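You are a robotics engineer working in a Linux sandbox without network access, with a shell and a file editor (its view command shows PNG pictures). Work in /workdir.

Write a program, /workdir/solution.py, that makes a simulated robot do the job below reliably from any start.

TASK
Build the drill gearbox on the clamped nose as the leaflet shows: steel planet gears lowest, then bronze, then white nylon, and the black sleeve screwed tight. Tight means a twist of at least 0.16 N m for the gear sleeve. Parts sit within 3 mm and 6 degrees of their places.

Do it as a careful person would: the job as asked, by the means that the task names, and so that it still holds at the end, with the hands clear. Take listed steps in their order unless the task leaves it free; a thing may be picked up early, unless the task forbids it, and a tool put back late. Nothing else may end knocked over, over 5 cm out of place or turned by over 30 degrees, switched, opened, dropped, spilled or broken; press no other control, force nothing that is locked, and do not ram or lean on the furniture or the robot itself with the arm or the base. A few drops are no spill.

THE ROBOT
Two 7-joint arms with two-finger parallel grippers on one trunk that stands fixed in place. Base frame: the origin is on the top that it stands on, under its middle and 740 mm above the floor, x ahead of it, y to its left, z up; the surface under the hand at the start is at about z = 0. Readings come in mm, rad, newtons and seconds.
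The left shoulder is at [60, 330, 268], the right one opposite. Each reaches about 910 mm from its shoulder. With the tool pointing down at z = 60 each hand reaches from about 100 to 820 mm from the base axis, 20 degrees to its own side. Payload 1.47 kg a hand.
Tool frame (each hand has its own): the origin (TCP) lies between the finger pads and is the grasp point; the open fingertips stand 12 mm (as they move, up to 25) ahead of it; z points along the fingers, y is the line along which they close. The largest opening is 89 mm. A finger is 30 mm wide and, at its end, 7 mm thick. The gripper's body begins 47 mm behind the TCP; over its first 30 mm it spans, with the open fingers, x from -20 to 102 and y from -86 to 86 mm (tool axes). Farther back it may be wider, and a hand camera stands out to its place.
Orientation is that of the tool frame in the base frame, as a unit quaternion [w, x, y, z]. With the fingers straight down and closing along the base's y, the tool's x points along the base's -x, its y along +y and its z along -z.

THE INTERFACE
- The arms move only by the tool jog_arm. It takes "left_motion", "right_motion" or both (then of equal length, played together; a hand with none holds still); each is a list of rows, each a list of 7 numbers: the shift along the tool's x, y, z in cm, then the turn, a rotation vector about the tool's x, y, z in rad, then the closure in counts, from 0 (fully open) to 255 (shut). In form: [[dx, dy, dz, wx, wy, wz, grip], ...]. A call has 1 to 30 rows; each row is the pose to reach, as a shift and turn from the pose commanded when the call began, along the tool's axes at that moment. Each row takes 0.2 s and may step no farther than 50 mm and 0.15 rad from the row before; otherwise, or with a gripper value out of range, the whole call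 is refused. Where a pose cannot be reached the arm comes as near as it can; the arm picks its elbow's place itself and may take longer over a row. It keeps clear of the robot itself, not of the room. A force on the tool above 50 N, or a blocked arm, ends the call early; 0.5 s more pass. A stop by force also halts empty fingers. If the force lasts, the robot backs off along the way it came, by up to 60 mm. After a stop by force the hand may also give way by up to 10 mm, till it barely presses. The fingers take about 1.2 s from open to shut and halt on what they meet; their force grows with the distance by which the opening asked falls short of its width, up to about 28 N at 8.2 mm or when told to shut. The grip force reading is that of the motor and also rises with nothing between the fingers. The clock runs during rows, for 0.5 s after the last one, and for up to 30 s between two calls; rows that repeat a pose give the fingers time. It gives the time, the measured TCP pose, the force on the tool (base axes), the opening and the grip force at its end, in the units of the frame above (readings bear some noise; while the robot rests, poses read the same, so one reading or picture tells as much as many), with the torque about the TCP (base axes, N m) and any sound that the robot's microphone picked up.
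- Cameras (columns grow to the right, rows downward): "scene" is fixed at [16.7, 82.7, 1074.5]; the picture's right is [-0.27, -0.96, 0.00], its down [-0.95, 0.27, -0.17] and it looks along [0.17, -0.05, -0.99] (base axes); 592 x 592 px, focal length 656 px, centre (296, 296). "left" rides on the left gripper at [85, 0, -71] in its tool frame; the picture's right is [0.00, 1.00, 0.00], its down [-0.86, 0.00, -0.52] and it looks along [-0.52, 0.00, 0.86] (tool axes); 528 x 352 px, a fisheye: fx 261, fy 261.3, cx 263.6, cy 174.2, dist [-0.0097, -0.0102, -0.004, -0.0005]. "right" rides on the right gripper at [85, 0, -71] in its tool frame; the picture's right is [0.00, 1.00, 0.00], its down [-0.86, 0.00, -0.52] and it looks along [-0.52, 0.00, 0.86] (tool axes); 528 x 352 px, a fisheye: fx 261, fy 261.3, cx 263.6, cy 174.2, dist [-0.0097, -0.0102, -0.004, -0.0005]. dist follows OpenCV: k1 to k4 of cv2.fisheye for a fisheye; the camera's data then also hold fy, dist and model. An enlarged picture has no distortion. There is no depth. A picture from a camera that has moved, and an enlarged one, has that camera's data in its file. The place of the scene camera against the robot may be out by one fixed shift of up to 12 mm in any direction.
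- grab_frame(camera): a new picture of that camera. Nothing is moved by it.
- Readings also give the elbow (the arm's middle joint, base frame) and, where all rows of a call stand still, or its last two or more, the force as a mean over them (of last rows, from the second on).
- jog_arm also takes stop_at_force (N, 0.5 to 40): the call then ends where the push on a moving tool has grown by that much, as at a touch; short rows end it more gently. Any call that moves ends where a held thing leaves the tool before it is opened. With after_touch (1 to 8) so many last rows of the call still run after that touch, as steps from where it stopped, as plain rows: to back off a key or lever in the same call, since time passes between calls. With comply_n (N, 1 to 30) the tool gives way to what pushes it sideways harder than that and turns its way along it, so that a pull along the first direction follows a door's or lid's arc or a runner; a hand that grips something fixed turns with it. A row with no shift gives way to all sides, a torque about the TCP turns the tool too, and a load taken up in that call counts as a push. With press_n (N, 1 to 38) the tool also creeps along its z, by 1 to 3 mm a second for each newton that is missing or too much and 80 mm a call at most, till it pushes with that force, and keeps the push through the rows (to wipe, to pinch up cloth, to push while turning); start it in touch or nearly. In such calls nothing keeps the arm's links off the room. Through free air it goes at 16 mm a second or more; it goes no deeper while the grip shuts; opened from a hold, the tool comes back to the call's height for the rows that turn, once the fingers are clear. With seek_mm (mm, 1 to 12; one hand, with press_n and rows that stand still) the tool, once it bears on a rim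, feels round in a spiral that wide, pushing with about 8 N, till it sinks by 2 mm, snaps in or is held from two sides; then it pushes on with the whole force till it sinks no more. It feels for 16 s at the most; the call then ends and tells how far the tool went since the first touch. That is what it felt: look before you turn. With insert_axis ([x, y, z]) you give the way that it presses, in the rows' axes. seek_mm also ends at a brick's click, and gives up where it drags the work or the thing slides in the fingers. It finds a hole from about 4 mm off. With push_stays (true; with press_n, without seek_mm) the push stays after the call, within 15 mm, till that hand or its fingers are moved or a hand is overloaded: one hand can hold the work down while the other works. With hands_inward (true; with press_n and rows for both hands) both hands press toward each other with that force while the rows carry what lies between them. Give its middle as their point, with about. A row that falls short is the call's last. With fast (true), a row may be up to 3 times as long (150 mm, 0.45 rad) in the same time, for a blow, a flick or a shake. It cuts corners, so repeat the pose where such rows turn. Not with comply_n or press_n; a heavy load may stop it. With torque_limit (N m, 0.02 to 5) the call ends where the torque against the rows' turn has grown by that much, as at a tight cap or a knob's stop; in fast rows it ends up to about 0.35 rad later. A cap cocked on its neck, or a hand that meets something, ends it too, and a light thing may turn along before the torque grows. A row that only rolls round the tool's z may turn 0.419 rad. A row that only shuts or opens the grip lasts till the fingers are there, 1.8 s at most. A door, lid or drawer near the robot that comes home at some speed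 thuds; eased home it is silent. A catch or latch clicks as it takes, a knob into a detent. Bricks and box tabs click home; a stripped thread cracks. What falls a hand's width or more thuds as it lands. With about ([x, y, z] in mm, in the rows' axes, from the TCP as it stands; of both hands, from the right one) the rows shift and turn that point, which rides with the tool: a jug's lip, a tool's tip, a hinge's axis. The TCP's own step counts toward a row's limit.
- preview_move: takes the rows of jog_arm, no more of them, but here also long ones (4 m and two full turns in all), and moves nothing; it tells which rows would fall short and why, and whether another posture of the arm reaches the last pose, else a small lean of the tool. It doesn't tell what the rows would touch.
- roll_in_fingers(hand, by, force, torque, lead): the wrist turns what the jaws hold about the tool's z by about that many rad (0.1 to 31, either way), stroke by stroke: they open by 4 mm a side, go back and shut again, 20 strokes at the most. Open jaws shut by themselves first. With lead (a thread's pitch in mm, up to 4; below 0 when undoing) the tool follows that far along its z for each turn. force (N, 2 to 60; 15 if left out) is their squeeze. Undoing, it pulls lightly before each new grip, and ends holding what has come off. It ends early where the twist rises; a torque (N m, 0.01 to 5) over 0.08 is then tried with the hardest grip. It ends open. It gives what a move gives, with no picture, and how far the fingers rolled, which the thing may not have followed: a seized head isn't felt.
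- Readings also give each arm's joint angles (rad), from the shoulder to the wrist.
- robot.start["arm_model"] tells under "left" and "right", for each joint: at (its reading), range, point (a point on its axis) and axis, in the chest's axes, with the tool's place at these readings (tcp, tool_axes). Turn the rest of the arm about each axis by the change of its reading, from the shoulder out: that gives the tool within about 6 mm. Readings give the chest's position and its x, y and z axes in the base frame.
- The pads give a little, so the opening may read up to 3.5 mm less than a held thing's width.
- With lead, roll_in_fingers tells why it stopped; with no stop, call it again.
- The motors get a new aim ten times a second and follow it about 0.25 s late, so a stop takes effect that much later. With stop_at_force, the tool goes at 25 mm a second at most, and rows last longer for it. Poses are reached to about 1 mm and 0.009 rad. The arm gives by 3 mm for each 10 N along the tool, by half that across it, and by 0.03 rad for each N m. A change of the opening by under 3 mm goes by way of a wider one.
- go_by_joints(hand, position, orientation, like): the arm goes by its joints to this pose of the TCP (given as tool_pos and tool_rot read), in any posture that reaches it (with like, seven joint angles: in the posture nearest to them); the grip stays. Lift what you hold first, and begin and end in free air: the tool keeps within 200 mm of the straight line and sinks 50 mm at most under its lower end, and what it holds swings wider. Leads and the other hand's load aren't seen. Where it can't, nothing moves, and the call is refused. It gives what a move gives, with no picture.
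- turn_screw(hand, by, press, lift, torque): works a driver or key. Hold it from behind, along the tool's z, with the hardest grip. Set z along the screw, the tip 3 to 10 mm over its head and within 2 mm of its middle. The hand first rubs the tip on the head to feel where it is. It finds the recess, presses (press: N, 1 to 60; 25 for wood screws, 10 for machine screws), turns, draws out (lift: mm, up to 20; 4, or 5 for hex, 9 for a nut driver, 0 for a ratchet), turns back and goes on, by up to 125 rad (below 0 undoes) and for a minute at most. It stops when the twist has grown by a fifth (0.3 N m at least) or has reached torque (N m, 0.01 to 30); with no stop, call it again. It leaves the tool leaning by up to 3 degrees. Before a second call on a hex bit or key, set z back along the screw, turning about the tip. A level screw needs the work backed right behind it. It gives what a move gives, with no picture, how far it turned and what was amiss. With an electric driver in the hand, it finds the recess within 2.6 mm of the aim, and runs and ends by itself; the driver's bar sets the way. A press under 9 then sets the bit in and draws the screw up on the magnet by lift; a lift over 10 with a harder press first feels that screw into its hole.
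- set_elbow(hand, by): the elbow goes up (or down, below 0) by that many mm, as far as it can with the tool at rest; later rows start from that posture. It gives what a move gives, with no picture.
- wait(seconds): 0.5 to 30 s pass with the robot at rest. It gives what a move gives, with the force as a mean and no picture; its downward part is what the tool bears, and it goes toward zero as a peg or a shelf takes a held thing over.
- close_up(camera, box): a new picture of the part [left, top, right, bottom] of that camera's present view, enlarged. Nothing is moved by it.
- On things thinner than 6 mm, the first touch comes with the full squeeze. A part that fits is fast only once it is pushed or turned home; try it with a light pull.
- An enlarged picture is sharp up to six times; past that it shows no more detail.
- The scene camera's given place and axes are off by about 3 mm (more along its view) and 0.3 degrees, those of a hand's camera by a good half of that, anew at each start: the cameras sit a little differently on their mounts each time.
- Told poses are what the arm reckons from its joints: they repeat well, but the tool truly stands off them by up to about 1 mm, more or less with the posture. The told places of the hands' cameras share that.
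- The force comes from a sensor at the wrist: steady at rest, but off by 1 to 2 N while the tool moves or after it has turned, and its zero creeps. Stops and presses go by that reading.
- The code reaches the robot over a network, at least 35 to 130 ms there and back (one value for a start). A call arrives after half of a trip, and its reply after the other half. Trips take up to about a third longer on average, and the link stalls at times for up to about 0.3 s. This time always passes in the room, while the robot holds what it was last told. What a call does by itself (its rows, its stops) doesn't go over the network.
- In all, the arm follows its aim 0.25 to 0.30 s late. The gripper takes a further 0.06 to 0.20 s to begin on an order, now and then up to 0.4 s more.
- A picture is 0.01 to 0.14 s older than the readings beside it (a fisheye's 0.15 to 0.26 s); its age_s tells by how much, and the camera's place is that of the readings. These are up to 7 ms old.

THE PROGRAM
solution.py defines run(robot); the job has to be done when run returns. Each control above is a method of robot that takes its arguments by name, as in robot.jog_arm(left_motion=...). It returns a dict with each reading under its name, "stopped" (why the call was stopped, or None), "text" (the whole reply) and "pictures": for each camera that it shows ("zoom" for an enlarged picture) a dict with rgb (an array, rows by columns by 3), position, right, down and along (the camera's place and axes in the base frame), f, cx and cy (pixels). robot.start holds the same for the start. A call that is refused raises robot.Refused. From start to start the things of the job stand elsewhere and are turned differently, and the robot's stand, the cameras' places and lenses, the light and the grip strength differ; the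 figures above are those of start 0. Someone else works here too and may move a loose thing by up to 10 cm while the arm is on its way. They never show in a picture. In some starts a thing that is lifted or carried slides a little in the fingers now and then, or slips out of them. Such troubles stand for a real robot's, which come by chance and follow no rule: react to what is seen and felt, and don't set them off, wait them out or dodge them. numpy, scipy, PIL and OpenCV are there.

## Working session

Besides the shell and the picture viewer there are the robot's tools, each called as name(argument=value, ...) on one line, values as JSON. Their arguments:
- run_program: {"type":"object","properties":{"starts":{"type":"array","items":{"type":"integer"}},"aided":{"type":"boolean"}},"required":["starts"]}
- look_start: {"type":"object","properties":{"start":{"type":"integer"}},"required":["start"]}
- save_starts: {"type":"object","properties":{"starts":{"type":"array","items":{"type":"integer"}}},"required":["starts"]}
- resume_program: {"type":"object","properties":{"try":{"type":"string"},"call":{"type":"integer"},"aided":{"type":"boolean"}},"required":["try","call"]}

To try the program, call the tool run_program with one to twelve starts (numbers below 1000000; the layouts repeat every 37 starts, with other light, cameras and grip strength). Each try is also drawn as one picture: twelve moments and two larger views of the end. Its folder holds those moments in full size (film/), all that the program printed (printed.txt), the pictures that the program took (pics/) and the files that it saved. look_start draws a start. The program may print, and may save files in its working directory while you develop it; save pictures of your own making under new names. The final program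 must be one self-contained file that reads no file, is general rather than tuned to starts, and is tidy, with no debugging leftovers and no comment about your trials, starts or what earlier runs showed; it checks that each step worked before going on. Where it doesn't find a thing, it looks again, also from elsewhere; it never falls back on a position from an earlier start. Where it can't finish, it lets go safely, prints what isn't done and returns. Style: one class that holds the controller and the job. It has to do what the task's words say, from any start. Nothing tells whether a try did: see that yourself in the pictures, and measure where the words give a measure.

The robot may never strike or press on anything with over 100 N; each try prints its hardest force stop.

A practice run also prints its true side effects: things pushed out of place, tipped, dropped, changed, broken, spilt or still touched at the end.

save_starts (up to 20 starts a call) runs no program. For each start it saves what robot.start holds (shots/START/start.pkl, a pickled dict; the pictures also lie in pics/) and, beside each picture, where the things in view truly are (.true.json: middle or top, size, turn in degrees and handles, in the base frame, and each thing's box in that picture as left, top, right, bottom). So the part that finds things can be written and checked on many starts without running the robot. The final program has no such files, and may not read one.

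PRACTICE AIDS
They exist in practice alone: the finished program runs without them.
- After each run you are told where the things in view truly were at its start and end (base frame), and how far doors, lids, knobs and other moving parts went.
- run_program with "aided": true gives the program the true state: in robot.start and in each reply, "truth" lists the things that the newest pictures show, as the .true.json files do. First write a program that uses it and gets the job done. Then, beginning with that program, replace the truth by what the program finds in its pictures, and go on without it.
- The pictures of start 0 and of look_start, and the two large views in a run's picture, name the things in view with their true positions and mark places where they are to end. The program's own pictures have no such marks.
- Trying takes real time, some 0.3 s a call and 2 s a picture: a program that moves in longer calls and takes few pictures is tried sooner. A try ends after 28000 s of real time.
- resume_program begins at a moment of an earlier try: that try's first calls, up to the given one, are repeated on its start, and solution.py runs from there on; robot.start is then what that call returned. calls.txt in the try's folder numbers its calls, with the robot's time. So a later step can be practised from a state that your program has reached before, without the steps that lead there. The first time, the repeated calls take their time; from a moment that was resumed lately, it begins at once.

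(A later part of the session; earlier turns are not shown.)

```bash
cd /workdir && cat src/5_constants.py src/6_controller.py
```

```text
SHORT = "out of reach"
TOUCH = "lies on the row's line"
SCATTER = np.diag([0.5] * 3 + [0.004] * 3) ** 2
LET_GO = 6
LIFT = 10
MOST_LEAN = 1.1
STEEP = 0.6
SEEN = 0.4
MISSES = [(0, 0), (0, 0), (0, 0.9), (0, -0.9), (0.7, 0), (-0.7, 0), (0, 1.8), (0, -1.8)]
SEAT_LEVELS = {"spindle": 22.6, "ring": 62, "washer": 41.2, "motor": 33, "sleeve": 54, "gear": 0, "carrier": 0}
HOVER = {"spindle": 12, "gear": 13, "carrier": 25, "ring": 12, "washer": 25, "motor": 25, "sleeve": 12}


RESTS = {"gear": [(0, 1), (np.pi / 2, 15)], "carrier": [(0, 1), (0.56, 16), (0.3, 8), (np.pi, 1), (-2.47, 24)],
         "spindle": [(0, 1), (1.26, 36), (np.pi, 1), (-2.47, 36)], "motor": [(0, 1), (1.67, 36), (1.35, 36), (1, 36), (np.pi, 1)],
         "ring": [(0, 1), (np.pi / 2, 36)], "sleeve": [(0, 1), (np.pi, 1), (np.pi / 2, 36)]}
COUNTS = {"motor": 1, "sleeve": 1, "ring": 1, "washer": 1, "spindle": 1, "carrier": 2, "gear": 9}
STEPS = [("spindle", None), *[("gear", "steel")] * 3, ("carrier", None), *[("gear", "bronze")] * 3, ("carrier", None),
         *[("gear", "nylon")] * 3, ("ring", None), ("washer", None), ("motor", None), ("sleeve", None)]
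ABOVE_ALL = 280
ABOVE_PARTS = 80
TIPS_UPRIGHT = {"gear": (0, 0.3, 0.55), "carrier": (0, 0.56, 1, 1.3)}
TIGHT = 0.3
THREAD = 5


def lies_flat(thing):
    """Whether a thing is the washer, with no room under its rim. Only the pads' corners get hold of it then,
    and a hard squeeze makes it pop out."""
    return thing.kind == "washer" and thing.pose[2, 3] < 20 and abs(thing.pose[2, 2]) > 0.99


def make_target(place, tilts=(0,), cost=0, skip=(), hover=30, releases=(0, 2, 4, 7), haste=0.1, on_pin=False, **facts):
    """A place to set a part down at one of some tilts, coming from hover above it. The part is let go at one
    of the heights releases, at a cost of haste for each mm. The things to skip aren't in the hand's way."""
    return SimpleNamespace(place=place, tilts=tilts, cost=cost, skip=skip, hover=hover, releases=releases, haste=haste,
                           on_pin=on_pin, **facts)


# ---------------------------------------------------------------- the controller and the job

class GearboxBuilder:
    def __init__(self, robot):
        self.robot = robot
        self.readings = robot.start
        self.arms = {hand: arm_model(robot.start, hand) for hand in HANDS}
        self.feet = [frame(arm.points[0] * [1, 1, 0]) for arm in self.arms.values()]
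        self.order = {hand: closure(robot.start[f"{hand}_gripper_width"]) for hand in HANDS}
        self.mount = {hand: np.zeros(3) for hand in HANDS}
        self.offset = {hand: np.zeros(3) for hand in HANDS}
        self.load = {hand: None for hand in HANDS}
        self.parked = {hand: self.links(hand) for hand in HANDS}
        self.commanded, self.doubt = {}, {}
        for hand in HANDS:
            self.start_anew(hand)
        self.working = set(HANDS)
        self.things = []
        self.floor = ABOVE_ALL
        self.sides = [-np.inf, np.inf]
        self.nose = self.clamp = self.block = self.mat = None
        self.bearing = 0
        self.swings = SWINGS
        self.traces = []
        self.steps = list(STEPS)

    # ------------------------------------------------------------ readings

    def call(self, control, **arguments):
        try:
            reply = getattr(self.robot, control)(**arguments)
        except self.robot.Refused as refusal:
            raise Setback(f"a call was refused ({refusal})") from refusal
        if "left_tool_pos" in reply:
            self.readings = reply
        return reply

    def tool(self, hand):
        w, x, y, z = self.readings[f"{hand}_tool_rot"]
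        return frame(self.readings[f"{hand}_tool_pos"] - self.offset[hand], Rotation.from_quat([x, y, z, w]).as_rotvec())

    def joints(self, hand):
        return solve(self.arms[hand], self.tool(hand), self.readings[f"{hand}_joint angles"])[0][0]

    def links(self, hand):
        return limbs(self.arms[hand], np.array([self.readings[f"{hand}_joint angles"]]))[0]

    def opening(self, hand):
        return self.readings[f"{hand}_gripper_width"]

    # ------------------------------------------------------------ clearance

    def room(self, points, skip=(), hand=None):
        """How far points are from the bench's things and from the robot's fixed parts. Those of a hand
        also have to keep off the other arm, and farther off the robot."""
        flat = points.reshape(-1, 3)
        gap = np.minimum(FAR_SIDE - flat[:, 0], 60)
        bodies = [(thing.shape, thing.pose, 0) for thing in self.things if not among(thing, skip)]
        bodies += [(ARM_HULL, foot, -2.5) if hand else (ARM_FOOT, foot, 0) for foot in self.feet]
        bodies += [(TRUNK, frame(), 4 if hand else -2)]
        for shape, pose, margin in bodies:
            near = length(flat - apply(pose, shape.middle)) < shape.size + margin + 25
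            if near.any():
                gap[near] = np.minimum(gap[near], distance(shape, pose, flat[near]) - margin)
        high = flat[:, 2] > 70
        if hand and high.any():
            gap[high] = np.minimum(gap[high], self.room_aloft(hand, flat[high]))
        return gap.reshape(points.shape[:-1])

    def room_aloft(self, hand, points):
        """How far points are from the other arm, parked, and from the camera pole."""
        to_arm = cdist(points, self.parked[other_than(hand)]) - LIMB_RADII
        return np.minimum(to_arm.min(1), cdist(points, POLE).min(1) - 22) - BODY_MARGIN

    def arm_room(self, hand, joints):
        """For rows of joint angles: how far the arm's links keep off the other arm, the pole and the bench's things."""
        balls = limbs(self.arms[hand], joints)
        gap = self.room_aloft(hand, balls.reshape(-1, 3)).reshape(balls.shape[:2]) - 42
        low = balls[..., 2] < 340
        for thing in self.things:
            near = low & (length(balls - apply(thing.pose, thing.shape.middle)) < thing.shape.size + 90)
            if near.any():
                gap[near] = np.minimum(gap[near], distance(thing.shape, thing.pose, balls[near]) - 58)
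        return gap.min(1)

    def clearance(self, hand, poses, points, skip=()):
        """For each tool pose: how near these points of the tool frame come to anything but the bench.

        What stands to the sides of the job's things isn't known, so the hand stays high there.
        """
        poses = np.reshape(poses, (-1, 4, 4))
        points = points @ poses[:, :3, :3].transpose(0, 2, 1) + poses[:, None, :3, 3]
        within = np.minimum(points[..., 1] - self.sides[0], self.sides[1] - points[..., 1])
        return np.minimum(self.room(points, skip, hand), np.maximum(within, points[..., 2] - ABOVE_ALL)).min(1)

    # ------------------------------------------------------------ motion

    def rows(self, hand, poses):
        steps = inverse(self.commanded[hand]) @ np.array(poses)
        return np.column_stack([steps[:, :3, 3] / 10, turn_of(steps), np.full(len(steps), self.order[hand])]).tolist()

    def start_anew(self, hand):
        """Takes the measured pose for the commanded one, as the robot does after a stop."""
        self.commanded[hand], self.doubt[hand] = self.tool(hand), SCATTER

    def track(self, hand, pose, settled):
        """Notes a new commanded pose. Rows are relative, so a small error of the last one is carried
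        along and grows with the way; a Kalman filter takes it out again where the tool is at rest."""
        lever = np.eye(6)
        lever[:3, 3:] = np.cross((pose - self.commanded[hand])[:3, 3], np.eye(3))
        doubt = lever @ self.doubt[hand] @ lever.T + SCATTER / 50
        gain = doubt @ np.linalg.inv(doubt + SCATTER) * settled
        error = gain @ [*(self.tool(hand) - pose)[:3, 3], *turn_of(self.tool(hand) @ inverse(pose))]
        self.commanded[hand], self.doubt[hand] = moved(pose, error[:3], error[3:]), doubt - gain @ doubt

    def follow(self, hand, poses, rest=0, **guards):
        """Takes the tool through poses, and holds the last for some rows. Tells why it stopped, if it did."""
        poses = list(poses) + list(poses[-1:]) * rest
        while poses:
            batch, poses = poses[:30], poses[30:]
            reply = self.call("jog_arm", **{f"{hand}_motion": self.rows(hand, batch)}, **guards)
            short, touched = SHORT in reply["text"], TOUCH in reply["text"]
            if touched:
                line = unit((batch[-1] - self.commanded[hand])[:3, 3])
                self.track(hand, moved(batch[-1], line * ((self.tool(hand) - batch[-1])[:3, 3] @ line)), False)
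            elif reply["stopped"] or short:
                self.start_anew(hand)
            else:
                self.track(hand, batch[-1], rest > 1 and not poses)
            if reply["stopped"] or short and not alike(self.tool(hand), batch[-1], 8, 0.04):
                return reply["stopped"] or SHORT
        return None

    def move(self, hand, goal, step=30, rest=2, **guards):
        return self.follow(hand, between(self.commanded[hand], goal, step), rest, **guards)

    def grip(self, hand, width):
        self.order[hand] = closure(width)
        if self.call("jog_arm", **{f"{hand}_motion": [[0, 0, 0, 0, 0, 0, self.order[hand]]]})["stopped"]:
            self.start_anew(hand)

    def way_to(self, hand, goal, width=0, jams=()):
        """Tool poses that lead through free air to a goal and round the places of jams, or None.
        But for its ends, the way stays above the floor."""
        arm, load = self.arms[hand], self.load[hand]
        points = gripper(round(max(width, self.opening(hand)))).coarse
        if load:
            points = np.vstack([points, apply(load.in_hand, load.shape.skin)])
        ends, postures = np.array([self.tool(hand), goal]), np.array([self.joints(hand), solve(arm, goal)[0][0]])
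        gaps, lows = self.clearance(hand, ends, points) - 1, lowest(ends, points) - 2
        arm_gap = min(self.arm_room(hand, postures).min() - 3, 0)

        def free(joints, margin, climb):
            poses = forward(arm, joints)[0]
            apart = poses[:, None, :3, 3] - ends[:, :3, 3]
            gap = np.minimum((gaps + 0.07 * length(apart)).min(1), margin)
            low = np.minimum((lows + climb * np.maximum(length(apart[..., :2]) - 30, 0)).min(1), self.floor)
            clear = (self.clearance(hand, poses, points) > gap) & (lowest(poses, points) > low) & (self.arm_room(hand, joints) > arm_gap)
            for jam in jams:
                clear &= length(poses[:, :3, 3] - jam) > min(70, 0.8 * length(ends[:, :3, 3] - jam).min())
            return clear

        corners = postures if free(glide(postures, 0.4), WAY_MARGIN, 1).all() else None
        for margin, climb in ((WAY_MARGIN, 1), (5, 1), (5, 0.2), (1.5, 0.2)):
            if corners is None:
                nodes = np.vstack([postures, stations(arm, ends, postures)])
                corners = shortest_way(nodes, partial(free, margin=margin, climb=climb))
        if corners is None:
            return None
        poses = forward(arm, glide(corners, 0.15))[0]
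        pace = np.clip(self.clearance(hand, poses[1:], points) / WAY_MARGIN, 0.3, 1)
        steps = np.maximum(length(np.diff(poses[:, :3, 3], axis=0)) / 36, length(turn_of(poses[1:] @ inverse(poses[:-1]))) / 0.115)
        rows = np.unique(np.floor(np.append(0, np.cumsum(steps / pace))), return_index=True)[1][1:]
        return [*poses[rows], goal]

    def jam_on(self, hand, way):
        """Where on a way the arm would fall short, or None."""
        way = way[::-(len(way) // 30 + 1)][::-1]
        rows = np.array(self.rows(hand, way))
        for before, turn in zip(rows[:, 3:6], rows[1:, 3:6]):
            turn -= 2 * np.pi * unit(turn) * (length(turn - before) > np.pi)
        text = self.call("preview_move", **{f"{hand}_motion": rows.tolist()})["text"]
        for row, shift, turn in re.findall(r"row (\d+): [^;]*; short by ([\d.]+) mm and ([\d.]+) rad", text):
            if float(shift) > 2.5 or float(turn) > 0.03:
                return way[int(row) - 1][:3, 3]
        return None

    def raise_elbow(self, hand):
        """Takes an elbow that has drifted out and down back up to where the plans have it."""
        arm = self.arms[hand]
        sag = forward(arm, solve(arm, self.tool(hand))[0])[1][0, 3, 2] - self.readings[f"{hand}_elbow"][2]
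        if sag > 20:
            self.call("set_elbow", hand=hand, by=min(sag, 200))

    def take(self, hand, way):
        """Follows a way; piece by piece where the hand leans so far that the arm could sink with its elbow."""
        piece = 6 if tilt_of(np.array(way)).min() < np.pi - STEEP else len(way)
        for first in range(0, len(way), piece):
            if piece < len(way) or tilt_of(way[-1]) < np.pi - STEEP:
                self.raise_elbow(hand)
            stopped = self.follow(hand, way[first:first + piece], 3 * (first + piece >= len(way)))
            if stopped:
                return stopped
        return None if alike(self.commanded[hand], way[-1], 1.5, 0.015) else self.move(hand, way[-1])

    def go(self, hand, goal, width=None):
        """Goes through free air to a pose, setting the opening on the way. Where the arm is held up, it backs off."""
        jams = []
        for _ in range(5):
            way = self.way_to(hand, goal, width or 0, jams)
            if way is None:
                break
            if width is not None:
                self.order[hand] = closure(width)
            jam = self.jam_on(hand, way)
            if jam is None:
                stopped = self.take(hand, way)
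                if not stopped and alike(self.tool(hand), goal, 3, 0.03):
                    return
                jam = self.tool(hand)[:3, 3]
                self.move(hand, way[max(length(np.array(way)[:, :3, 3] - jam).argmin() - 2, 0)])
            elif length(jam - goal[:3, 3]) < 5:
                break
            jams.append(jam)
        raise Setback("there is no free way for the hand")

    def untwist(self, hand):
        """Takes an arm that stands with its upper arm or its forearm turned round into the posture of the plans."""
        if np.abs(self.readings[f"{hand}_joint angles"])[[2, 4]].max() > 1.7:
            self.move(hand, moved(self.commanded[hand], Z * 60))
            self.call("go_by_joints", hand=hand, position=self.readings[f"{hand}_tool_pos"], orientation=self.readings[f"{hand}_tool_rot"],
                      like=solve(self.arms[hand], self.tool(hand))[0][0].tolist())
            self.start_anew(hand)

    def park(self, hand):
        if hand in self.working:
            self.go(hand, parking(self.arms[hand], self.swings[0]))
            self.untwist(hand)
            self.parked[hand] = self.links(hand)
            self.working.discard(hand)

    def park_anew(self, swings):
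        """Parks both arms at the first of some swings; it decides where their shoulders stand out."""
        self.swings = swings
        for hand in sorted(HANDS, key=lambda hand: hand not in self.working):
            self.working.add(hand)
            self.park(hand)

    def travel(self, hand, goal, width=None):
        """Parks the other arm, then goes to a pose."""
        self.park(other_than(hand))
        self.working.add(hand)
        self.go(hand, goal, width)

    def effort(self, hand, joints):
        """What it costs to reach rows of joint angles: the way there, and being near a joint's end."""
        way = np.abs(joints - self.readings[f"{hand}_joint angles"])[:, [0, 6]] @ [0.1, 0.06]
        cramped = np.maximum(np.abs(joints[:, [0, 3, 6]] - [0, 1.92, 0]) - [1.9, 1.02, 2.3], 0).sum(1)
        return way + cramped + 0.1 * (hand not in self.working)

    # ------------------------------------------------------------ pictures

    def picture(self, hand, point, radius):
        """An enlarged picture of the ball with this radius round a point."""
        lens = self.robot.start["pictures"][hand]
        right, down, along = apply(inverse(self.tool(hand) @ CAMERA), point)
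        off_axis = np.arctan2(np.hypot(right, down), along)
        middle = [lens["cx"], lens["cy"]] + lens["f"] * off_axis * unit(np.array([right, down]))
        half = np.clip(lens["f"] * np.arctan2(radius, length([right, down, along])), 44, 170)
        middle = np.clip(middle, half, np.array(lens["rgb"].shape[1::-1]) - half)
        reply = self.call("close_up", camera=hand, box=[*(middle - half).tolist(), *(middle + half).tolist()])
        tool = self.tool(hand)
        view = make_view(reply["pictures"]["zoom"], tool, tool[:3, :3] @ self.mount[hand] - self.offset[hand], self.opening(hand))
        view.links = np.vstack([self.links(hand)[:-12], self.links(other_than(hand))])
        return view

    def picture_of(self, hand, points):
        """An enlarged picture that takes in some points."""
        eye = apply(self.tool(hand), CAMERA[:3, 3])
        rays = 130 * unit(points - eye)
        middle = (rays.min(0) + rays.max(0)) / 2
        return self.picture(hand, eye + middle, length(rays - middle).max() + 2)

    def shows(self, view, points, things=(), margin=7):
        """Which points a view shows, with neither the robot nor these things before them."""
        seen = in_picture(view, project(view, points), 8)
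        bodies = [(view.hand, view.tool, 3), (TRUNK, frame(), 7), *((thing.shape, thing.pose, margin) for thing in things)]
        for shape, pose, grown in bodies + [(ARM_FOOT, foot, 5) for foot in self.feet]:
            seen[seen] = ~hidden(shape, pose, points[seen], view.eye, -grown)
        for balls, radius in ((view.links, 65), (POLE, 26)):
            rays = unit(points[seen] - view.eye)
            along = np.maximum(rays @ (balls - view.eye).T, 0)
            seen[seen] = (length(balls - view.eye) ** 2 - along ** 2).min(1) > radius ** 2
        return seen

    def blockers(self, point, skip=()):
        """The shapes and poses of the things that may hide what is at a point."""
        return [(thing.shape, thing.pose) for thing in self.things if not among(thing, skip)
                and length(apply(thing.pose, thing.shape.middle) - point) < thing.shape.size + 90]

    def look(self, point, radius, away, slant, hands=HANDS, bearing=None):
        """Takes a picture of a point from so far away, slanting by about so much from the vertical."""
        turn, slants = (grid.ravel() for grid in np.meshgrid(compass(24), np.arange(0, 1.1, 0.15)))
        tools = frame(point) @ spin(Z, turn) @ spin(Y, slants) @ frame(Z * away) @ spin(Y, -0.27) @ spin(X, np.pi) @ frame(-CAMERA[:3, 3])
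        choices, tries = [], 3
        for hand in hands:
            joints, reached = solve(self.arms[hand], tools)
            across = -point[1] * np.sign(self.arms[hand].points[0, 1])
            costs = 2 * np.abs(slants - slant) + self.effort(hand, joints) + max(across - 60, 0) / 150
            if bearing is not None:
                costs += np.abs(wrap(turn - bearing))
            choices += [(costs[k], hand, k, joints[k]) for k in np.flatnonzero(reached)]
        for _, hand, k, joints in sorted(choices, key=lambda choice: choice[0]):
            sight = point + unit(apply(tools[k], CAMERA[:3, 3]) - point) * np.arange(45, away, 10)[:, None]
            if (self.clearance(hand, tools[k], gripper(89).coarse)[0] > 20 and self.arm_room(hand, joints[None])[0] > 0
                    and lowest(tools[k], gripper(89).corners) > self.floor and self.room(sight).min() > 0):
                try:
                    self.travel(hand, tools[k], 89)
                    return self.picture(hand, point, radius)
                except Setback:
                    tries -= 1
                    if not tries:
                        break
        return None

    def calibrate(self, hand):
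        """Finds how the camera sits on its mount from looks all round the nose. Returns how far off this arm has the nose."""
        rows, seen = [], []
        outward = np.angle((self.nose.pose[:3, 3] - self.arms[hand].points[0]) @ [1, 1j, 0])
        for bearing in (-1.9, 0, 1.9):
            view = self.look(apply(self.nose.pose, Z * 55), 36, 165, 0.45, [hand], outward + bearing)
            if view:
                pose, support = locate(view, self.nose.shape, [self.nose.pose], spread(9, 1), [4, 4, 4, 0.003, 0.003, 0.01])
                if support > 0.5:
                    rows.append(np.hstack([np.eye(3)[:, :2], -view.tool[:3, :3]]))
                    seen.append(pose[:3, 3] - self.nose.pose[:3, 3])
        if not rows:
            raise Setback("the nose isn't where it was seen")
        rows, seen = np.vstack(rows), np.concatenate(seen)
        found = np.linalg.solve(rows.T @ rows + np.diag([0, 0, 0.02, 0.02, 0.02]), rows.T @ seen)
        self.mount[hand] += found[2:]
        return np.array([*found[:2], 0])
```

```bash
cd /workdir && cat src/9_job.py
```

```text
    def freedom(self, skip):
        """For each cell of the bench: how much room a hand has there, but for some things."""
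        taken = ~self.mat
        for level in (5, 30):
            taken |= self.room(BENCH + Z * level, skip, "left") < 1
        free = np.minimum(ndimage.distance_transform_edt(~taken) * CELL, 100)
        return free - np.maximum(np.abs(BENCH[..., 1] - np.mean(self.sides)) + 150 - np.ptp(self.sides) / 2, 0)

    def spots(self, thing, tilts):
        """For each arm, the freest place on the mat to set a thing down, at one of some tilts."""
        free = self.freedom([thing])
        free -= 0.05 * length(BENCH - self.nose.pose[:3, 3]) + np.maximum(60 - length(BENCH - thing.pose[:3, 3]), 0)
        targets = []
        for foot in self.feet:
            merit = free - 0.3 * np.maximum(np.abs(length(BENCH - foot[:3, 3]) - 330) - 70, 0)
            targets.append(make_target(BENCH.reshape(-1, 3)[merit.argmax()], tilts=sorted({*tilts, *np.negative(tilts)}),
                                       cost=(100 - merit.max()) / 100, skip=[thing]))
        return targets

    def put_down(self, hand, targets):
        """Sets the held thing down on the mat. Where it is left to tip over, it has to be found again."""
        thing = self.load[hand]
        way = self.placement(hand, thing.shape, thing.in_hand, targets)
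        if way is None:
            raise Setback(f"there is no place to set the {thing.kind} down")
        self.travel(hand, moved(way.tool, Z * way.target.hover))
        self.check_load(hand)
        self.move(hand, moved(way.tool, Z * (way.release or -2)), step=3, rest=1, stop_at_force=4)
        self.let_go(hand)
        thing.failures, thing.moves = [], thing.moves + 1
        if min(abs(tilt_of(thing.pose) - tilt_of(poses[0])) for poses in resting(thing.kind)) > 0.15:
            self.forget(thing)

    def set_aside(self, thing):
        """Moves a thing to a free place, nearer to upright if that can be done. Tells whether it could be gripped."""
        lying = [(tilt,) for tilt, _ in RESTS.get(thing.kind, []) if tilt_of(thing.pose) > 2 > tilt > 1][:1]
        for tilts in (TIPS_UPRIGHT.get(thing.kind, (0,)), *lying, (tilt_of(thing.pose),)):
            targets = self.spots(thing, tilts)
            grasp = self.approach(thing, partial(self.plan, targets=targets))
            if grasp:
                self.pick(thing, grasp)
                self.put_down(grasp.hand, targets)
                return True
        return False

    def best_drag(self, hand, gear):
        """The straight shift of a hand that takes the gear in its fingers most into the open."""
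        shifts = on_circle(1, compass(36))[:, None] * np.arange(0, 73, 4)[:, None]
        tools, places = frame(shifts.reshape(-1, 3)) @ self.tool(hand), apply(gear.pose, gear.shape.middle) + shifts
        gaps = self.clearance(hand, tools, gripper(round(self.opening(hand))).skin, [gear]).reshape(shifts.shape[:2])
        gaps = np.minimum(gaps, self.room(places, [gear]) - 8)
        clear = (gaps > np.minimum(gaps[:, :1] + 0.1 * length(shifts), 2) - 0.3) & solve(self.arms[hand], tools)[1].reshape(gaps.shape)
        free = ndimage.map_coordinates(self.freedom([gear]), np.moveaxis((places - BENCH[0, 0])[..., :2] / CELL, -1, 0), order=1)
        merit = np.where(np.cumprod(clear, 1), np.minimum(free, 85) - 0.1 * length(shifts), -99)
        return shifts.reshape(-1, 3)[merit.argmax()]

    def draw_out(self, gear):
        """Nips a gear that can't be gripped and draws it over the mat into the open. Tells whether that was tried.
        The squeeze is light, or the gear would pop out."""
        grasp = gear.kind == "gear" and apply(gear.pose, gear.shape.middle)[2] < 9 and self.approach(gear, self.best_nip)
        if not grasp:
            return False
        hand, shift = grasp.hand, 0 * Z
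        if self.descend(grasp, 2):
            self.grip(hand, grasp.width - 2)
            start = self.tool(hand)
            self.move(hand, moved(self.commanded[hand], self.best_drag(hand, gear) + 0.7 * Z), step=6, stop_at_force=8)
            shift = (self.tool(hand) - start)[:3, 3] * [1, 1, 0]
            self.grip(hand, grasp.opening)
        self.move(hand, moved(grasp.standoff, shift), step=12, rest=3)
        before, gear.pose = gear.pose, moved(gear.pose, shift)
        if not self.refit(hand, gear, 9):
            gear.pose = before
        drawn = length((gear.pose - before)[:3, 3]) > 4
        gear.failures = [] if drawn else [*gear.failures, (hand, grasp.tool)]
        return True

    def shift_block(self, thing):
        """Draws the wooden block a little away from a thing that it hems in, by its tall post; twice at the most."""
        block, middle = self.block, apply(thing.pose, thing.shape.middle)
        shift = max(on_circle(14, compass(24)), key=lambda shift: distance(block.shape, block.pose, middle - shift))
        room = self.room(apply(block.pose, block.shape.skin) + shift, [block, *self.loose()]).min()
        if block.moves > 1 or room < 3 or not 5 < distance(block.shape, block.pose, middle) < 45:
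            return
        tools = frame(apply(block.pose, POST + Z * (46 + fingertip(26)))) @ spin(Z, compass(24)) @ spin(X, np.pi)
        choices = []
        for hand in HANDS:
            joints, reached = solve(self.arms[hand], tools)
            gaps = np.min([self.clearance(hand, frame(way) @ tools, gripper(40).coarse) for way in (0 * Z, shift, Z * 40)], 0)
            choices += [(self.effort(hand, joints)[k] - gaps[k] / 10, hand, k) for k in np.flatnonzero(reached & (gaps > 2))]
        if not choices:
            return
        _, hand, k = min(choices)
        grasp = SimpleNamespace(hand=hand, tool=tools[k], standoff=moved(tools[k], Z * 40), opening=40)
        self.travel(hand, grasp.standoff, grasp.opening)
        if self.descend(grasp, 0):
            self.grip(hand, -1)
            self.move(hand, moved(self.commanded[hand], shift), step=4, stop_at_force=12)
            shift = (self.tool(hand) - grasp.tool)[:3, 3] * [1, 1, 0]
            self.grip(hand, grasp.opening)
            for other in self.loose():
                other.pose = moved(other.pose, shift * (distance(block.shape, block.pose, apply(other.pose, other.shape.skin)).min() < 2))
            block.pose, block.moves = moved(block.pose, shift), block.moves + 1
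        self.move(hand, moved(self.tool(hand), Z * 40))

    def make_way(self, thing):
        """Moves a thing that can't be gripped for its seat, or else the nearest loose thing that can be moved.
        Where none can, the block is shifted, they are all made out anew and the arms are parked otherwise."""
        points = apply(thing.pose, thing.shape.skin)
        gaps = [(distance(other.shape, other.pose, points).min(), other) for other in self.loose()
                if other is not thing and other.kind != "washer"]
        near = [other for gap, other in sorted(gaps, key=lambda pair: pair[0] - pair[1].shape.size) if gap < 60]
        if not (self.set_aside(thing) or self.draw_out(thing) or any(self.set_aside(other) for other in near)):
            if not thing.failures:
                self.shift_block(thing)
                self.bearing += 2.4
                view = self.look(apply(thing.pose, thing.shape.middle), 100, 260, 0.45, bearing=self.bearing)
                if view:
                    for other in [thing, *near]:
                        self.forget(other)
                    self.examine([view])
                self.park_anew(self.swings[1:] + self.swings[:1])
                raise Setback(f"the {thing.kind} can't be reached")
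            thing.failures = []

    # ------------------------------------------------------------ the job

    def seat_of(self, thing, target):
        """The pose in which a part comes to rest in a seat."""
        return frame(apply(target.base.pose, target.local) + Z * THREAD * (thing.kind == "sleeve"))

    def settle(self, thing, seats, play):
        """Notes a part as seated if it lies in one of some seats, but for some play. Tells whether it does."""
        for target in seats:
            seat, pose = self.seat_of(thing, target), thing.pose
            if length(apply(pose - seat, thing.shape.middle)) < play and tilt_of(pose) < 0.07:
                thing.pose, thing.base = moved(pose, Z * (seat - pose)[2, 3], leaning(pose, frame())), target.base
        return thing.base is not None

    def seated(self, hand, thing, target):
        """Looks whether a part that was let go sits in its seat, if need be also from another side."""
        seat = self.seat_of(thing, target)
        points = np.vstack([apply(seat, thing.shape.skin), target.landmarks])
        middle = (points.min(0) + points.max(0)) / 2
        radius = length(points - middle).max() + 4
        seen = self.find_at_seat(self.picture(hand, middle, radius), thing, target)
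        if thing.base is None:
            self.bearing += 2.4
            view = self.look(middle, radius, 190, 0.45, bearing=self.bearing)
            seen = self.find_at_seat(view, thing, target) if view else seen
        if not seen:
            self.forget(thing)
        return thing.base is not None

    def find_at_seat(self, view, thing, target):
        """Notes where a view shows a part, in its seat or above it. Tells whether it is made out."""
        shape, seat = WASHER_HOLE if thing.kind == "washer" else thing.shape, self.seat_of(thing, target)
        blockers = self.blockers(seat[:3, 3], [thing, self.clamp])
        sway = 0.003 if thing.kind == "washer" else 0.02
        pose, support = locate(view, shape, [seat], spread(4, 0.7), [3, 3, 0.1, sway, sway, 0.3], blockers)
        if thing.kind == "gear":
            thing.pose, thing.base = seat, target.base
            self.sight(view, target.base, [])
        LOG('VERIFY', thing.kind, P6(pose), 'seat', P6(self.seat_of(thing, target)), 'off %.2f' % length(apply(pose - self.seat_of(thing, target), shape.middle)), '%.2f' % support)
        thing.pose, thing.base = pose, None
        if support > SEEN and self.settle(thing, [target], 1.5):
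            return True
        higher = frame(np.outer(np.arange(0, shape.entry + 6, 2), Z)) @ seat
        pose, _ = best_match(view, looks(shape, seat)[1], higher, spread(3, 1), 0.7, [*blockers, (view.hand, view.tool)])
        thing.pose, support = locate(view, shape, [pose], spread(12, 1), [3, 3, 3, 7 * sway, 7 * sway, 0.3], blockers)
        LOG('NOT SEATED?', P6(thing.pose), '%.2f' % support)
        if support > SEEN:
            self.settle(thing, [target], 2)
        return support > SEEN

    def base_for(self, kind):
        """The seated part that the next one goes onto."""
        stack = [self.nose, *(thing for thing in self.things if thing.base is not None)]
        under = {"gear": ("spindle", "carrier"), "carrier": ("spindle", "carrier"), "washer": ("ring",), "motor": ("ring",)}
        return [thing for thing in stack if thing.kind in under.get(kind, ("nose",))][-1]

    def fit(self, kind, metal):
        """One try at seating a part. Tells whether it sits."""
        self.search(kind)
        seats = self.seats(kind, self.base_for(kind))
        things = sorted(self.loose(kind, metal), key=lambda thing: tilt_of(thing.pose).round(1) + len(thing.failures) - thing.pose[2, 3] / 10)
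        if not things:
            raise Setback(f"no {kind} is to be found")
        for thing in things:
            grasp = self.approach(thing, partial(self.plan, targets=seats))
            if not among(thing, self.loose(kind, metal)):
                return False
            if self.settle(thing, seats, 2):
                return True
            if grasp:
                self.pick(thing, grasp)
                target = self.insert(grasp.hand, seats)
                self.let_go(grasp.hand)
                return self.seated(grasp.hand, thing, target)
        self.make_way(things[0])
        return False

    def recover(self):
        """Frees the hands after a setback: what is still held goes down on the mat, what fell has to be found."""
        for hand, thing in self.load.items():
            if thing and self.holds(hand, thing.shape):
                self.put_down(hand, self.spots(thing, (0, tilt_of(thing.pose))))
            elif thing:
                self.load[hand] = None
                self.traces.append((self.traces[-1] + self.tool(hand)[:3, 3]) / 2)
                self.traces.append(self.tool(hand)[:3, 3])

    def persist(self, action, *arguments):
        """Repeats an action till it tells that it is done."""
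        for _ in range(12):
            try:
                self.recover()
                if action(*arguments):
                    return
            except TROUBLES as setback:
                print(f"Trying again: {setback}.")
                LOG('SETBACK', setback, '' if type(setback) is Setback else __import__('traceback').format_exc())
        raise Setback("too many tries failed")

    def tighten(self):
        """One try at screwing the sleeve down. Tells whether it is tight."""
        sleeve, motor = (next(thing for thing in self.things if thing.kind == kind) for kind in ("sleeve", "motor"))
        shape = sleeve.shape
        level = sleeve.pose[2, 3] + shape.solids[1].top + fingertip(shape.width) - 7
        tools = frame([*sleeve.pose[:2, 3], level]) @ spin(Z, compass(24)) @ spin(X, np.pi)
        choices = []
        for hand in HANDS:
            joints, reached = solve(self.arms[hand], tools)
            costs = self.effort(hand, joints) + np.abs(joints[:, 6] + 0.8) + np.abs(joints[:, 3] - 2.2)
            choices += [(costs[k], hand, k) for k in np.flatnonzero(reached)]
        _, hand, k = min(choices)
        self.travel(hand, moved(tools[k], Z * 30), shape.width + 10)
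        view = self.picture(hand, apply(sleeve.pose, shape.middle), shape.size + 6)
        pose, support = locate(view, shape, [sleeve.pose], spread(3, 0.7), [2, 2, 0.1, 0.01, 0.01, 0.3], [(motor.shape, motor.pose)])
        goal = moved(tools[k], (pose - sleeve.pose)[:3, 3] * [1, 1, 0] * (support > SEEN))
        if self.move(hand, goal, step=5, stop_at_force=8):
            self.move(hand, moved(goal, Z * 30))
            raise Setback("the fingers don't pass over the sleeve")
        rolled, tight = 0, False
        while rolled < 45 and not tight:
            reply = self.call("roll_in_fingers", hand=hand, by=24, force=15, torque=TIGHT, lead=1.5)
            LOG(reply["text"].split("chest axes")[1].split("\n")[1:])
            rolled += 24
            tight = "rose to the torque" in reply["text"]
        self.start_anew(hand)
        self.grip(hand, shape.width + 14)
        self.move(hand, moved(self.tool(hand), Z * 45), step=15, rest=3)
        view = self.picture(hand, apply(sleeve.pose, shape.middle), shape.size + 6)
        home = moved(sleeve.pose, Z * (self.seats("sleeve", self.nose)[0].place - sleeve.pose[:3, 3])[2])
        pose, support = locate(view, shape, [home], spread(3, 0.7), [0.3, 0.3, 4, 0.01, 0.01, 0.3], [(motor.shape, motor.pose)])
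        LOG('TIGHT', tight, P6(pose), '%.2f' % support)
        return tight and (support < SEEN or (pose - home)[2, 3] < 2)

    def withdraw(self, hand):
        """Parks a hand. What it still holds is first lowered till it rests, and let go."""
        if self.load[hand]:
            self.move(hand, moved(self.tool(hand), -Z * self.tool(hand)[2, 3]), step=4, stop_at_force=4)
            self.let_go(hand)
        self.park(hand)

    def build(self):
        """Does the job, or as much of it as can be done, and leaves the hands empty and clear."""
        try:
            self.persist(self.survey)
            while self.steps:
                self.persist(self.fit, *self.steps[0])
                self.steps.pop(0)
                if self.swings != SWINGS:
                    self.park_anew(SWINGS)
            self.persist(self.tighten)
            print("The gearbox is built and its sleeve is tight.")
        except TROUBLES as setback:
            left = [" ".join(filter(None, step[::-1])) for step in self.steps] + ["tightening the sleeve"]
            print(f"Not done ({setback}): {', '.join(left)}.")
        for action in (self.recover, *(partial(self.withdraw, hand) for hand in HANDS)):
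            try:
                action()
            except TROUBLES as setback:
                print(f"The hands aren't clear: {setback}.")


def run(robot):
    GearboxBuilder(robot).build()
```

```bash
cd /workdir && cat src/8_survey.py
```

```text
    # ------------------------------------------------------------ surveying the bench

    def sweep(self, wanted, closely, bearing=None):
        """Pictures of the wanted cells of the bench: wide ones from above, or close and slanting ones."""
        radius, slant, least = (95, 0.5, 6) if closely else (190, 0, 40)
        wanted, views = wanted.copy(), []
        for spot in cover(wanted, 0.76 * radius, least):
            if (wanted & (length(BENCH - spot) < 0.76 * radius)).sum() >= least:
                view = self.look(spot + Z * 6, radius, 400 + 60 * slant, slant, bearing=bearing)
                if view:
                    views.append(view)
                    near = wanted & (length(BENCH - spot) < 0.8 * radius)
                    wanted[near] = ~self.shows(view, BENCH[near] + Z * 6, self.things)
        return views

    def open_bench(self):
        """The cells of the bench on which a part may lie."""
        cells = (np.abs(BENCH[..., 0] - 220) < 290) & (np.abs(BENCH[..., 1]) < 576)
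        cells[cells] = self.room(BENCH[cells] + Z * 5, self.things) > 4
        return cells

    def chart(self, views):
        """Maps of the bench from views: where it was seen, its colour against the mat's, and where it has sharp edges."""
        cells = BENCH + Z * 6
        offset, colour = np.full(cells.shape[:2], np.inf), np.zeros(cells.shape, np.float32)
        busy = np.zeros(cells.shape[:2], bool)
        for view in views:
            seen = self.shows(view, cells, [thing for thing in self.things if thing.kind != "block"])
            pixels = project(view, cells[seen])
            scale = scale_at(view, cells[seen].mean(0))
            rgb = pick_pixels(cv2.GaussianBlur(view.rgb, (0, 0), 1.5 * scale), pixels)
            mat = rgb[rgb.argmax(1) == 1, 1]
            busy[seen] |= busy_at(view, cells[seen])
            nearer = length(cells[seen] - view.eye) < offset[seen]
            colour[seen] = np.where(nearer[:, None], rgb / (np.median(mat) if len(mat) else 110), colour[seen])
            offset[seen] = np.minimum(offset[seen], length(cells[seen] - view.eye))
        return offset < np.inf, colour, busy

    def add(self, kind, pose):
        thing = SimpleNamespace(kind=kind, shape=SHAPES[kind], pose=pose, base=None, failures=[], shades=[], moves=0)
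        self.things.append(thing)
        if kind in COUNTS:
            self.sides = [min(self.sides[0], pose[1, 3] - 190), max(self.sides[1], pose[1, 3] + 190)]
        return thing

    def find_furniture(self, views):
        """Finds the mat, the leaflets and the tray by their colours. Returns the pose of the wooden block's middle."""
        seen, colour, _ = self.chart(views)
        red, green, blue = np.moveaxis(colour, -1, 0)
        self.mat = pad(hull_of_largest(pad(seen & (green > 1.04 * red) & (green > 1.04 * blue), -1)), -3)

        def votes(mask):
            return np.float32(seen * (2 * mask - 1))

        card = ndimage.binary_closing(colour.min(-1) > 1.35, iterations=4)
        for score, pose in rectangles(votes(card), (0, 32), (-212, 212), (24, 0, 24), 0.6):
            if score > 0.35 and pose[0, 3] > 250:
                self.add("leaflet", pose @ spin(Y, 0.61))
        for score, pose in rectangles(votes(red > 1.5 * green), (-88, 88), (-52, 52), (12, 12, 12), np.pi / 2)[:1]:
            if score > 0.42:
                self.add("tray", pose)
                self.mat &= (BENCH[..., 1] - pose[1, 3]) * (BENCH[self.mat, 1].mean() - pose[1, 3]) > 0
        return rectangles(votes(wooden(colour) & self.mat), (-109, 109), (-69, 69), (12, 12, 12), np.pi / 2)[0][1]

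    def unexplained(self, views):
        """The cells of the mat where views show something that isn't known."""
        return ndimage.binary_opening(self.chart(views)[2], np.ones((3, 3))) & self.mat & self.open_bench()

    def patches(self, view):
        """The patches of a view that show something unknown, each as points in line with its pixels."""
        middle = along_rays(view, view.eye + np.append((np.array(view.rgb.shape[:2]) / 2 - view.centre) / view.f, 1) @ view.axes, 20)
        grid = middle + spread(1.7 * len(view.rgb) / 2 / scale_at(view, middle), 2)
        grid = grid.reshape(round(len(grid) ** 0.5), -1, 3)
        busy = busy_at(view, grid)
        busy[busy] = self.shows(view, grid[busy], self.things, 2.5)
        busy = ndimage.binary_fill_holes(pad(pad(ndimage.binary_opening(busy, np.ones((2, 2))), 11), -10))
        busy = ndimage.binary_opening(busy, np.ones((4, 4)))
        labels, count = ndimage.label(busy)
        return [grid[labels == k + 1] for k in range(count)]

    def rest(self, view, shape, pose):
        """A pose moved along the line of sight till the shape rests on the bench or on something low.
        A plate that lies aslant on its hidden pins rests on two of them."""
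        if shape.folds == 3 and -0.95 < pose[2, 2] < -0.5:
            pose = max(pose @ spin(Z, compass(24) / 3), key=lambda rolled: lowest(rolled, shape.skin))
        points, middle = apply(pose, shape.skin), apply(pose, shape.middle)
        bottom = points[:, 2].min()
        levels = np.linspace(26.4, 0, 54)
        shifts = along_rays(view, middle, middle[2] - bottom + levels) - middle
        feet = points[points[:, 2] < bottom + 1.5].mean(0) * [1, 1, 0] + Z * bottom + shifts
        borne = levels == 0
        for other, place in self.blockers(middle):
            if other.low and other is not shape:
                borne |= distance(other, place, feet) < 0.25
        return moved(pose, shifts[borne.argmax()])

    def sightings(self, view, kinds, ways):
        """Things of these kinds, lying in these ways, that a view may show: for each the share of its edges seen, kind, pose and view."""
        found = []
        for patch, kind in product(self.patches(view), kinds):
            shape, blockers = SHAPES[kind], self.blockers(patch.mean(0))
            if len(patch) < shape.size ** 2 / 8:
                continue
            for poses in ways(kind)[:None if kind in self.missing() else 2]:
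                look = looks(shape, poses[0])[1]
                places = along_rays(view, patch, apply(poses[0], shape.middle)[2]) * [1, 1, 0]
                middle = places.mean(0)
                scores = np.array([scan(view, look, frame(middle) @ pose, places - middle, 1) for pose in poses])
                for _ in range(4 if kind == "gear" else 2):
                    which, where = np.unravel_index(scores.argmax(), scores.shape)
                    if scores[which, where] < 0.42:
                        break
                    scores[:, length(places - places[where]) < shape.size] = 0
                    guess = self.rest(view, shape, frame(places[where]) @ poses[which])
                    pose, support = locate(view, shape, [guess], spread(1.5, 0.7), [3, 3, 3, 0.06, 0.06, 0.3], blockers)
                    found.append(SimpleNamespace(support=support, kind=kind, pose=pose, view=view))
        return found

    def missing(self):
        """The kinds of which too few are known. Of the gears, only those count that match a step still to be done."""
        known = [thing.kind for thing in self.things if thing.kind != "gear" or thing.base is not None]
        known += [gear.kind for metal in {metal for _, metal in self.steps if metal} for gear in self.loose("gear", metal)]
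        return [kind for kind, count in COUNTS.items() if known.count(kind) < count]

    def recognise(self, views, kinds, least, ways=resting):
        """Adds the parts that views show with more than a least share of their edges, the surest first.
        Returns the other sightings that may be true, not being in line with a known part."""
        found, doubtful = [sighting for view in views if kinds for sighting in self.sightings(view, kinds, ways)], []
        for sighting in sorted(found, key=lambda sighting: -sighting.support - SHAPES[sighting.kind].size / 150):
            sighting.pose = self.rest(sighting.view, SHAPES[sighting.kind], sighting.pose)
            if sighting.support > 0.5 and self.is_new(sighting):
                if sighting.support > least + 0.08 * (sighting.kind not in self.missing()):
                    self.add(sighting.kind, sighting.pose)
                    LOG('FOUND', sighting.kind, P6(sighting.pose), '%.2f' % sighting.support, least, sighting.view.n)
                    continue
                behind = along_rays(sighting.view, apply(sighting.pose, SHAPES[sighting.kind].skin), 1)
                if self.shows(sighting.view, behind, self.loose(), 1.5).mean() > 0.4:
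                    doubtful.append(sighting)
        return doubtful

    def is_new(self, sighting):
        """Whether a sighting is in plain view, in a place where no known thing is, and isn't just wood."""
        shape, pose = SHAPES[sighting.kind], sighting.pose
        points = apply(pose, shape.skin)
        twin = any(length(apply(pose, shape.middle) - apply(place, other.middle)) < 11 for other, place in self.blockers(pose[:3, 3], [self.block]))
        seen = self.shows(sighting.view, points, self.things, 0)
        if twin or (self.room(points) < -2).mean() > 0.08 or seen.mean() < 0.45:
            return False
        within = 0.85 * points[seen] + 0.15 * apply(pose, shape.middle)
        return sighting.kind == "gear" or wooden(pick_pixels(sighting.view.rgb, project(sighting.view, within))).mean() < 0.6

    def confirm(self, sightings, ways=resting):
        """Looks from near by at doubtful sightings of missing parts, and adds what is surely there or seen again."""
        visited = []
        for sighting in sightings:
            middle = apply(sighting.pose, SHAPES[sighting.kind].middle)
            if len(visited) < 5 and sighting.kind in self.missing() and all(length(middle - at) > 20 for at in visited) and self.is_new(sighting):
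                visited.append(middle)
                LOG('CONFIRM', sighting.kind, P6(sighting.pose), '%.2f' % sighting.support, sighting.view.n)
                view = self.look(middle, SHAPES[sighting.kind].size + 30, 230, 0.5)
                for again in self.recognise([view] if view else [], self.missing(), 0.77, ways):
                    agreed = again.kind == sighting.kind and length(apply(again.pose, SHAPES[again.kind].middle) - middle) < 10
                    if agreed and again.support > 0.65 and self.is_new(again):
                        self.add(again.kind, again.pose)
                        LOG('FOUND', again.kind, P6(again.pose), '%.2f' % again.support, 0.65, again.view.n)

    def strike_off(self, views):
        """Forgets the loose things in whose place a view shows a bare surface."""
        for view, thing in product(views, self.loose()):
            points = apply(thing.pose, thing.shape.skin)
            seen = self.shows(view, points, [other for other in self.things if other is not thing], 2)
            if seen.mean() > 0.6 and busy_at(view, points[seen]).mean() < 0.1:
                LOG('GONE', thing.kind, P6(thing.pose), view.n)
                self.forget(thing)

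    def note_shade(self, view, gear, pose):
        """Notes how yellow and how light a gear's flank is against the mat. Faces may glare; steel flanks mirror the mat."""
        pixels = view.rgb[::4, ::4].reshape(-1, 3)
        mat = pixels[pixels[:, 1] > 1.04 * pixels[:, [0, 2]].max(1)]
        outward = np.tile(on_circle(1, compass(90)), (3, 1))
        points = apply(pose, 7.2 * outward + np.outer(np.repeat([2.5, 4, 5.5], 90), Z))
        facing = outward @ pose[:3, :3].T @ unit(view.eye - pose[:3, 3])
        seen = (facing > 0.7 * facing.max()) & self.shows(view, points, [thing for thing in self.things if thing is not gear], 0.5)
        if seen.sum() > 20 and facing.max() > 0.25 and len(mat) > len(pixels) / 10:
            red, green, blue = np.median(pick_pixels(view.rgb, project(view, points[seen])), 0) / np.median(mat, 0) + 0.01
            gear.shades.append([0.35 - blue / red, np.log(red) + 3 * np.log(red / green) + 0.1, facing.max() ** 2])

    def loose(self, kind=None, metal=None):
        """The loose parts, or those of a kind; of gears, those that match a metal when all are dealt out to the steps left."""
        things = [thing for thing in self.things if thing.kind in ([kind] if kind else COUNTS) and thing.base is None]
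        if metal is None or not things:
            return things
        metals = [wanted for _, wanted in self.steps if wanted]
        shades = [np.array([[0, 0, 1e-3], *gear.shades]) for gear in things]
        yellow, light = np.transpose([np.average(shade[:, :2], 0, shade[:, 2]) for shade in shades])
        costs = {"steel": np.clip(light, -1.5, 1), "nylon": -np.clip(light, -1.5, 1), "bronze": -12 * yellow}
        gears, places = linear_sum_assignment(np.transpose([costs[wanted] for wanted in metals]))
        return [things[gear] for gear, place in zip(gears, places) if metals[place] == metal and costs[metal][gear] < 0.1]

    def find_nose(self, views):
        """Finds the nose, and the clamp round it. Tells whether it did."""
        found = [sighting for view in views for sighting in self.sightings(view, ["nose"], upright) if sighting.support > 0.6]
        if not found:
            return False
        best = max(found, key=lambda sighting: sighting.support)
        self.nose = self.add("nose", frame(self.rest(best.view, SHAPES["nose"], best.pose)[:3, 3] * [1, 1, 0]))
        turned = self.nose.pose @ spin(Z, compass(72) / 2)
        self.clamp = self.add("clamp", best_match(best.view, SHAPES["clamp"], turned, spread(2, 1), 1)[0])
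        self.clamp.pose[:3, 3] = self.nose.pose[:3, 3]
        return True

    def find_block(self, views, middle):
        """Finds the wooden block about the pose of its middle, which may be half a turn out."""
        shape, shifts = SHAPES["block"], spread(45, 3)
        poses = middle @ spin(Z, np.add.outer([0, np.pi], np.arange(-0.1, 0.11, 0.025)).ravel()) @ frame(Y * 40)
        views = [view for view in views if in_picture(view, project(view, apply(poses[0], shape.skin))).mean() > 0.3]
        scores = np.array([sum(scan(view, shape, pose, shifts, 2) for view in views) for pose in poses])
        which, where = np.unravel_index(scores.argmax(), scores.shape)
        pose, support = refine(views, shape, moved(poses[which], shifts[where]), [4, 4, 0.1, 0.001, 0.001, 0.05], (5, 3, 2.5))
        LOG('FOUND block', P6(pose), '%.2f' % support)
        self.block = self.add("block", pose)

    def examine(self, views):
        """Adds the missing parts that close views show, and notes the gears' shades."""
        self.recognise(views, self.missing(), 0.85, upright)
        self.confirm(self.recognise(views, self.missing(), 0.77))
        for view, gear in product(views, self.loose("gear")):
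            if in_picture(view, project(view, gear.pose[:3, 3]), 30):
                pose, support = locate(view, gear.shape, [gear.pose], spread(4, 1), [3, 3, 1, 0.02, 0.02, 0.3], self.blockers(gear.pose[:3, 3], [gear]))
                if support > 0.55:
                    self.note_shade(view, gear, pose)

    def survey(self):
        """Finds the furniture, the nose and the parts, and brings both arms' cameras to agree. Tells that it did."""
        self.things, self.floor, self.sides = [], ABOVE_ALL, [-np.inf, np.inf]
        self.bearing += 2.4
        for hand in sorted(HANDS, key=lambda hand: self.way_to(hand, parking(self.arms[hand], SWINGS[0])) is None):
            self.park(hand)
        views = self.sweep(self.open_bench(), False)
        block = self.find_furniture(views)
        if not self.find_nose(views):
            views += self.sweep(self.open_bench(), False, self.bearing)
            if not self.find_nose(views):
                raise Setback("the nose isn't to be seen")
        self.floor, self.sides = ABOVE_PARTS, [self.nose.pose[1, 3] - 330, self.nose.pose[1, 3] + 330]
        shifts = {hand: self.calibrate(hand) for hand in sorted(HANDS, key=lambda hand: hand not in self.working)}
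        common = np.mean(list(shifts.values()), 0)
        self.nose.pose, self.clamp.pose = moved(self.nose.pose, common), moved(self.clamp.pose, common)
        for hand in HANDS:
            self.offset[hand] = shifts[hand] - common
            self.commanded[hand] = moved(self.commanded[hand], -self.offset[hand])
        closer = self.sweep(self.unexplained(views), True)
        self.find_block(views + closer, block)
        self.examine(closer)
        if self.missing():
            self.look_again(views + self.sweep(self.open_bench() & self.mat & ~self.chart(views)[0], False))
        return True

    def look_again(self, views):
        """Looks closely, from a new side, at what wide views leave unexplained. What is missing then may lean on something."""
        self.bearing += 2.4
        self.strike_off(views)
        closer = self.sweep(self.unexplained(views), True, self.bearing)
        self.examine(closer)
        self.confirm(self.recognise(closer, self.missing(), 0.85, propped), propped)

    def search(self, kind):
        """Looks for missing parts of a kind: about the places where things last were, then all over the mat."""
        near = np.any([length(BENCH - place * [1, 1, 0]) < 135 for place in self.traces[-3:]] or [~self.mat], 0)
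        for cells in (near, self.mat):
            if kind in self.missing():
                self.look_again(self.sweep(cells & self.mat & self.open_bench(), False))
```

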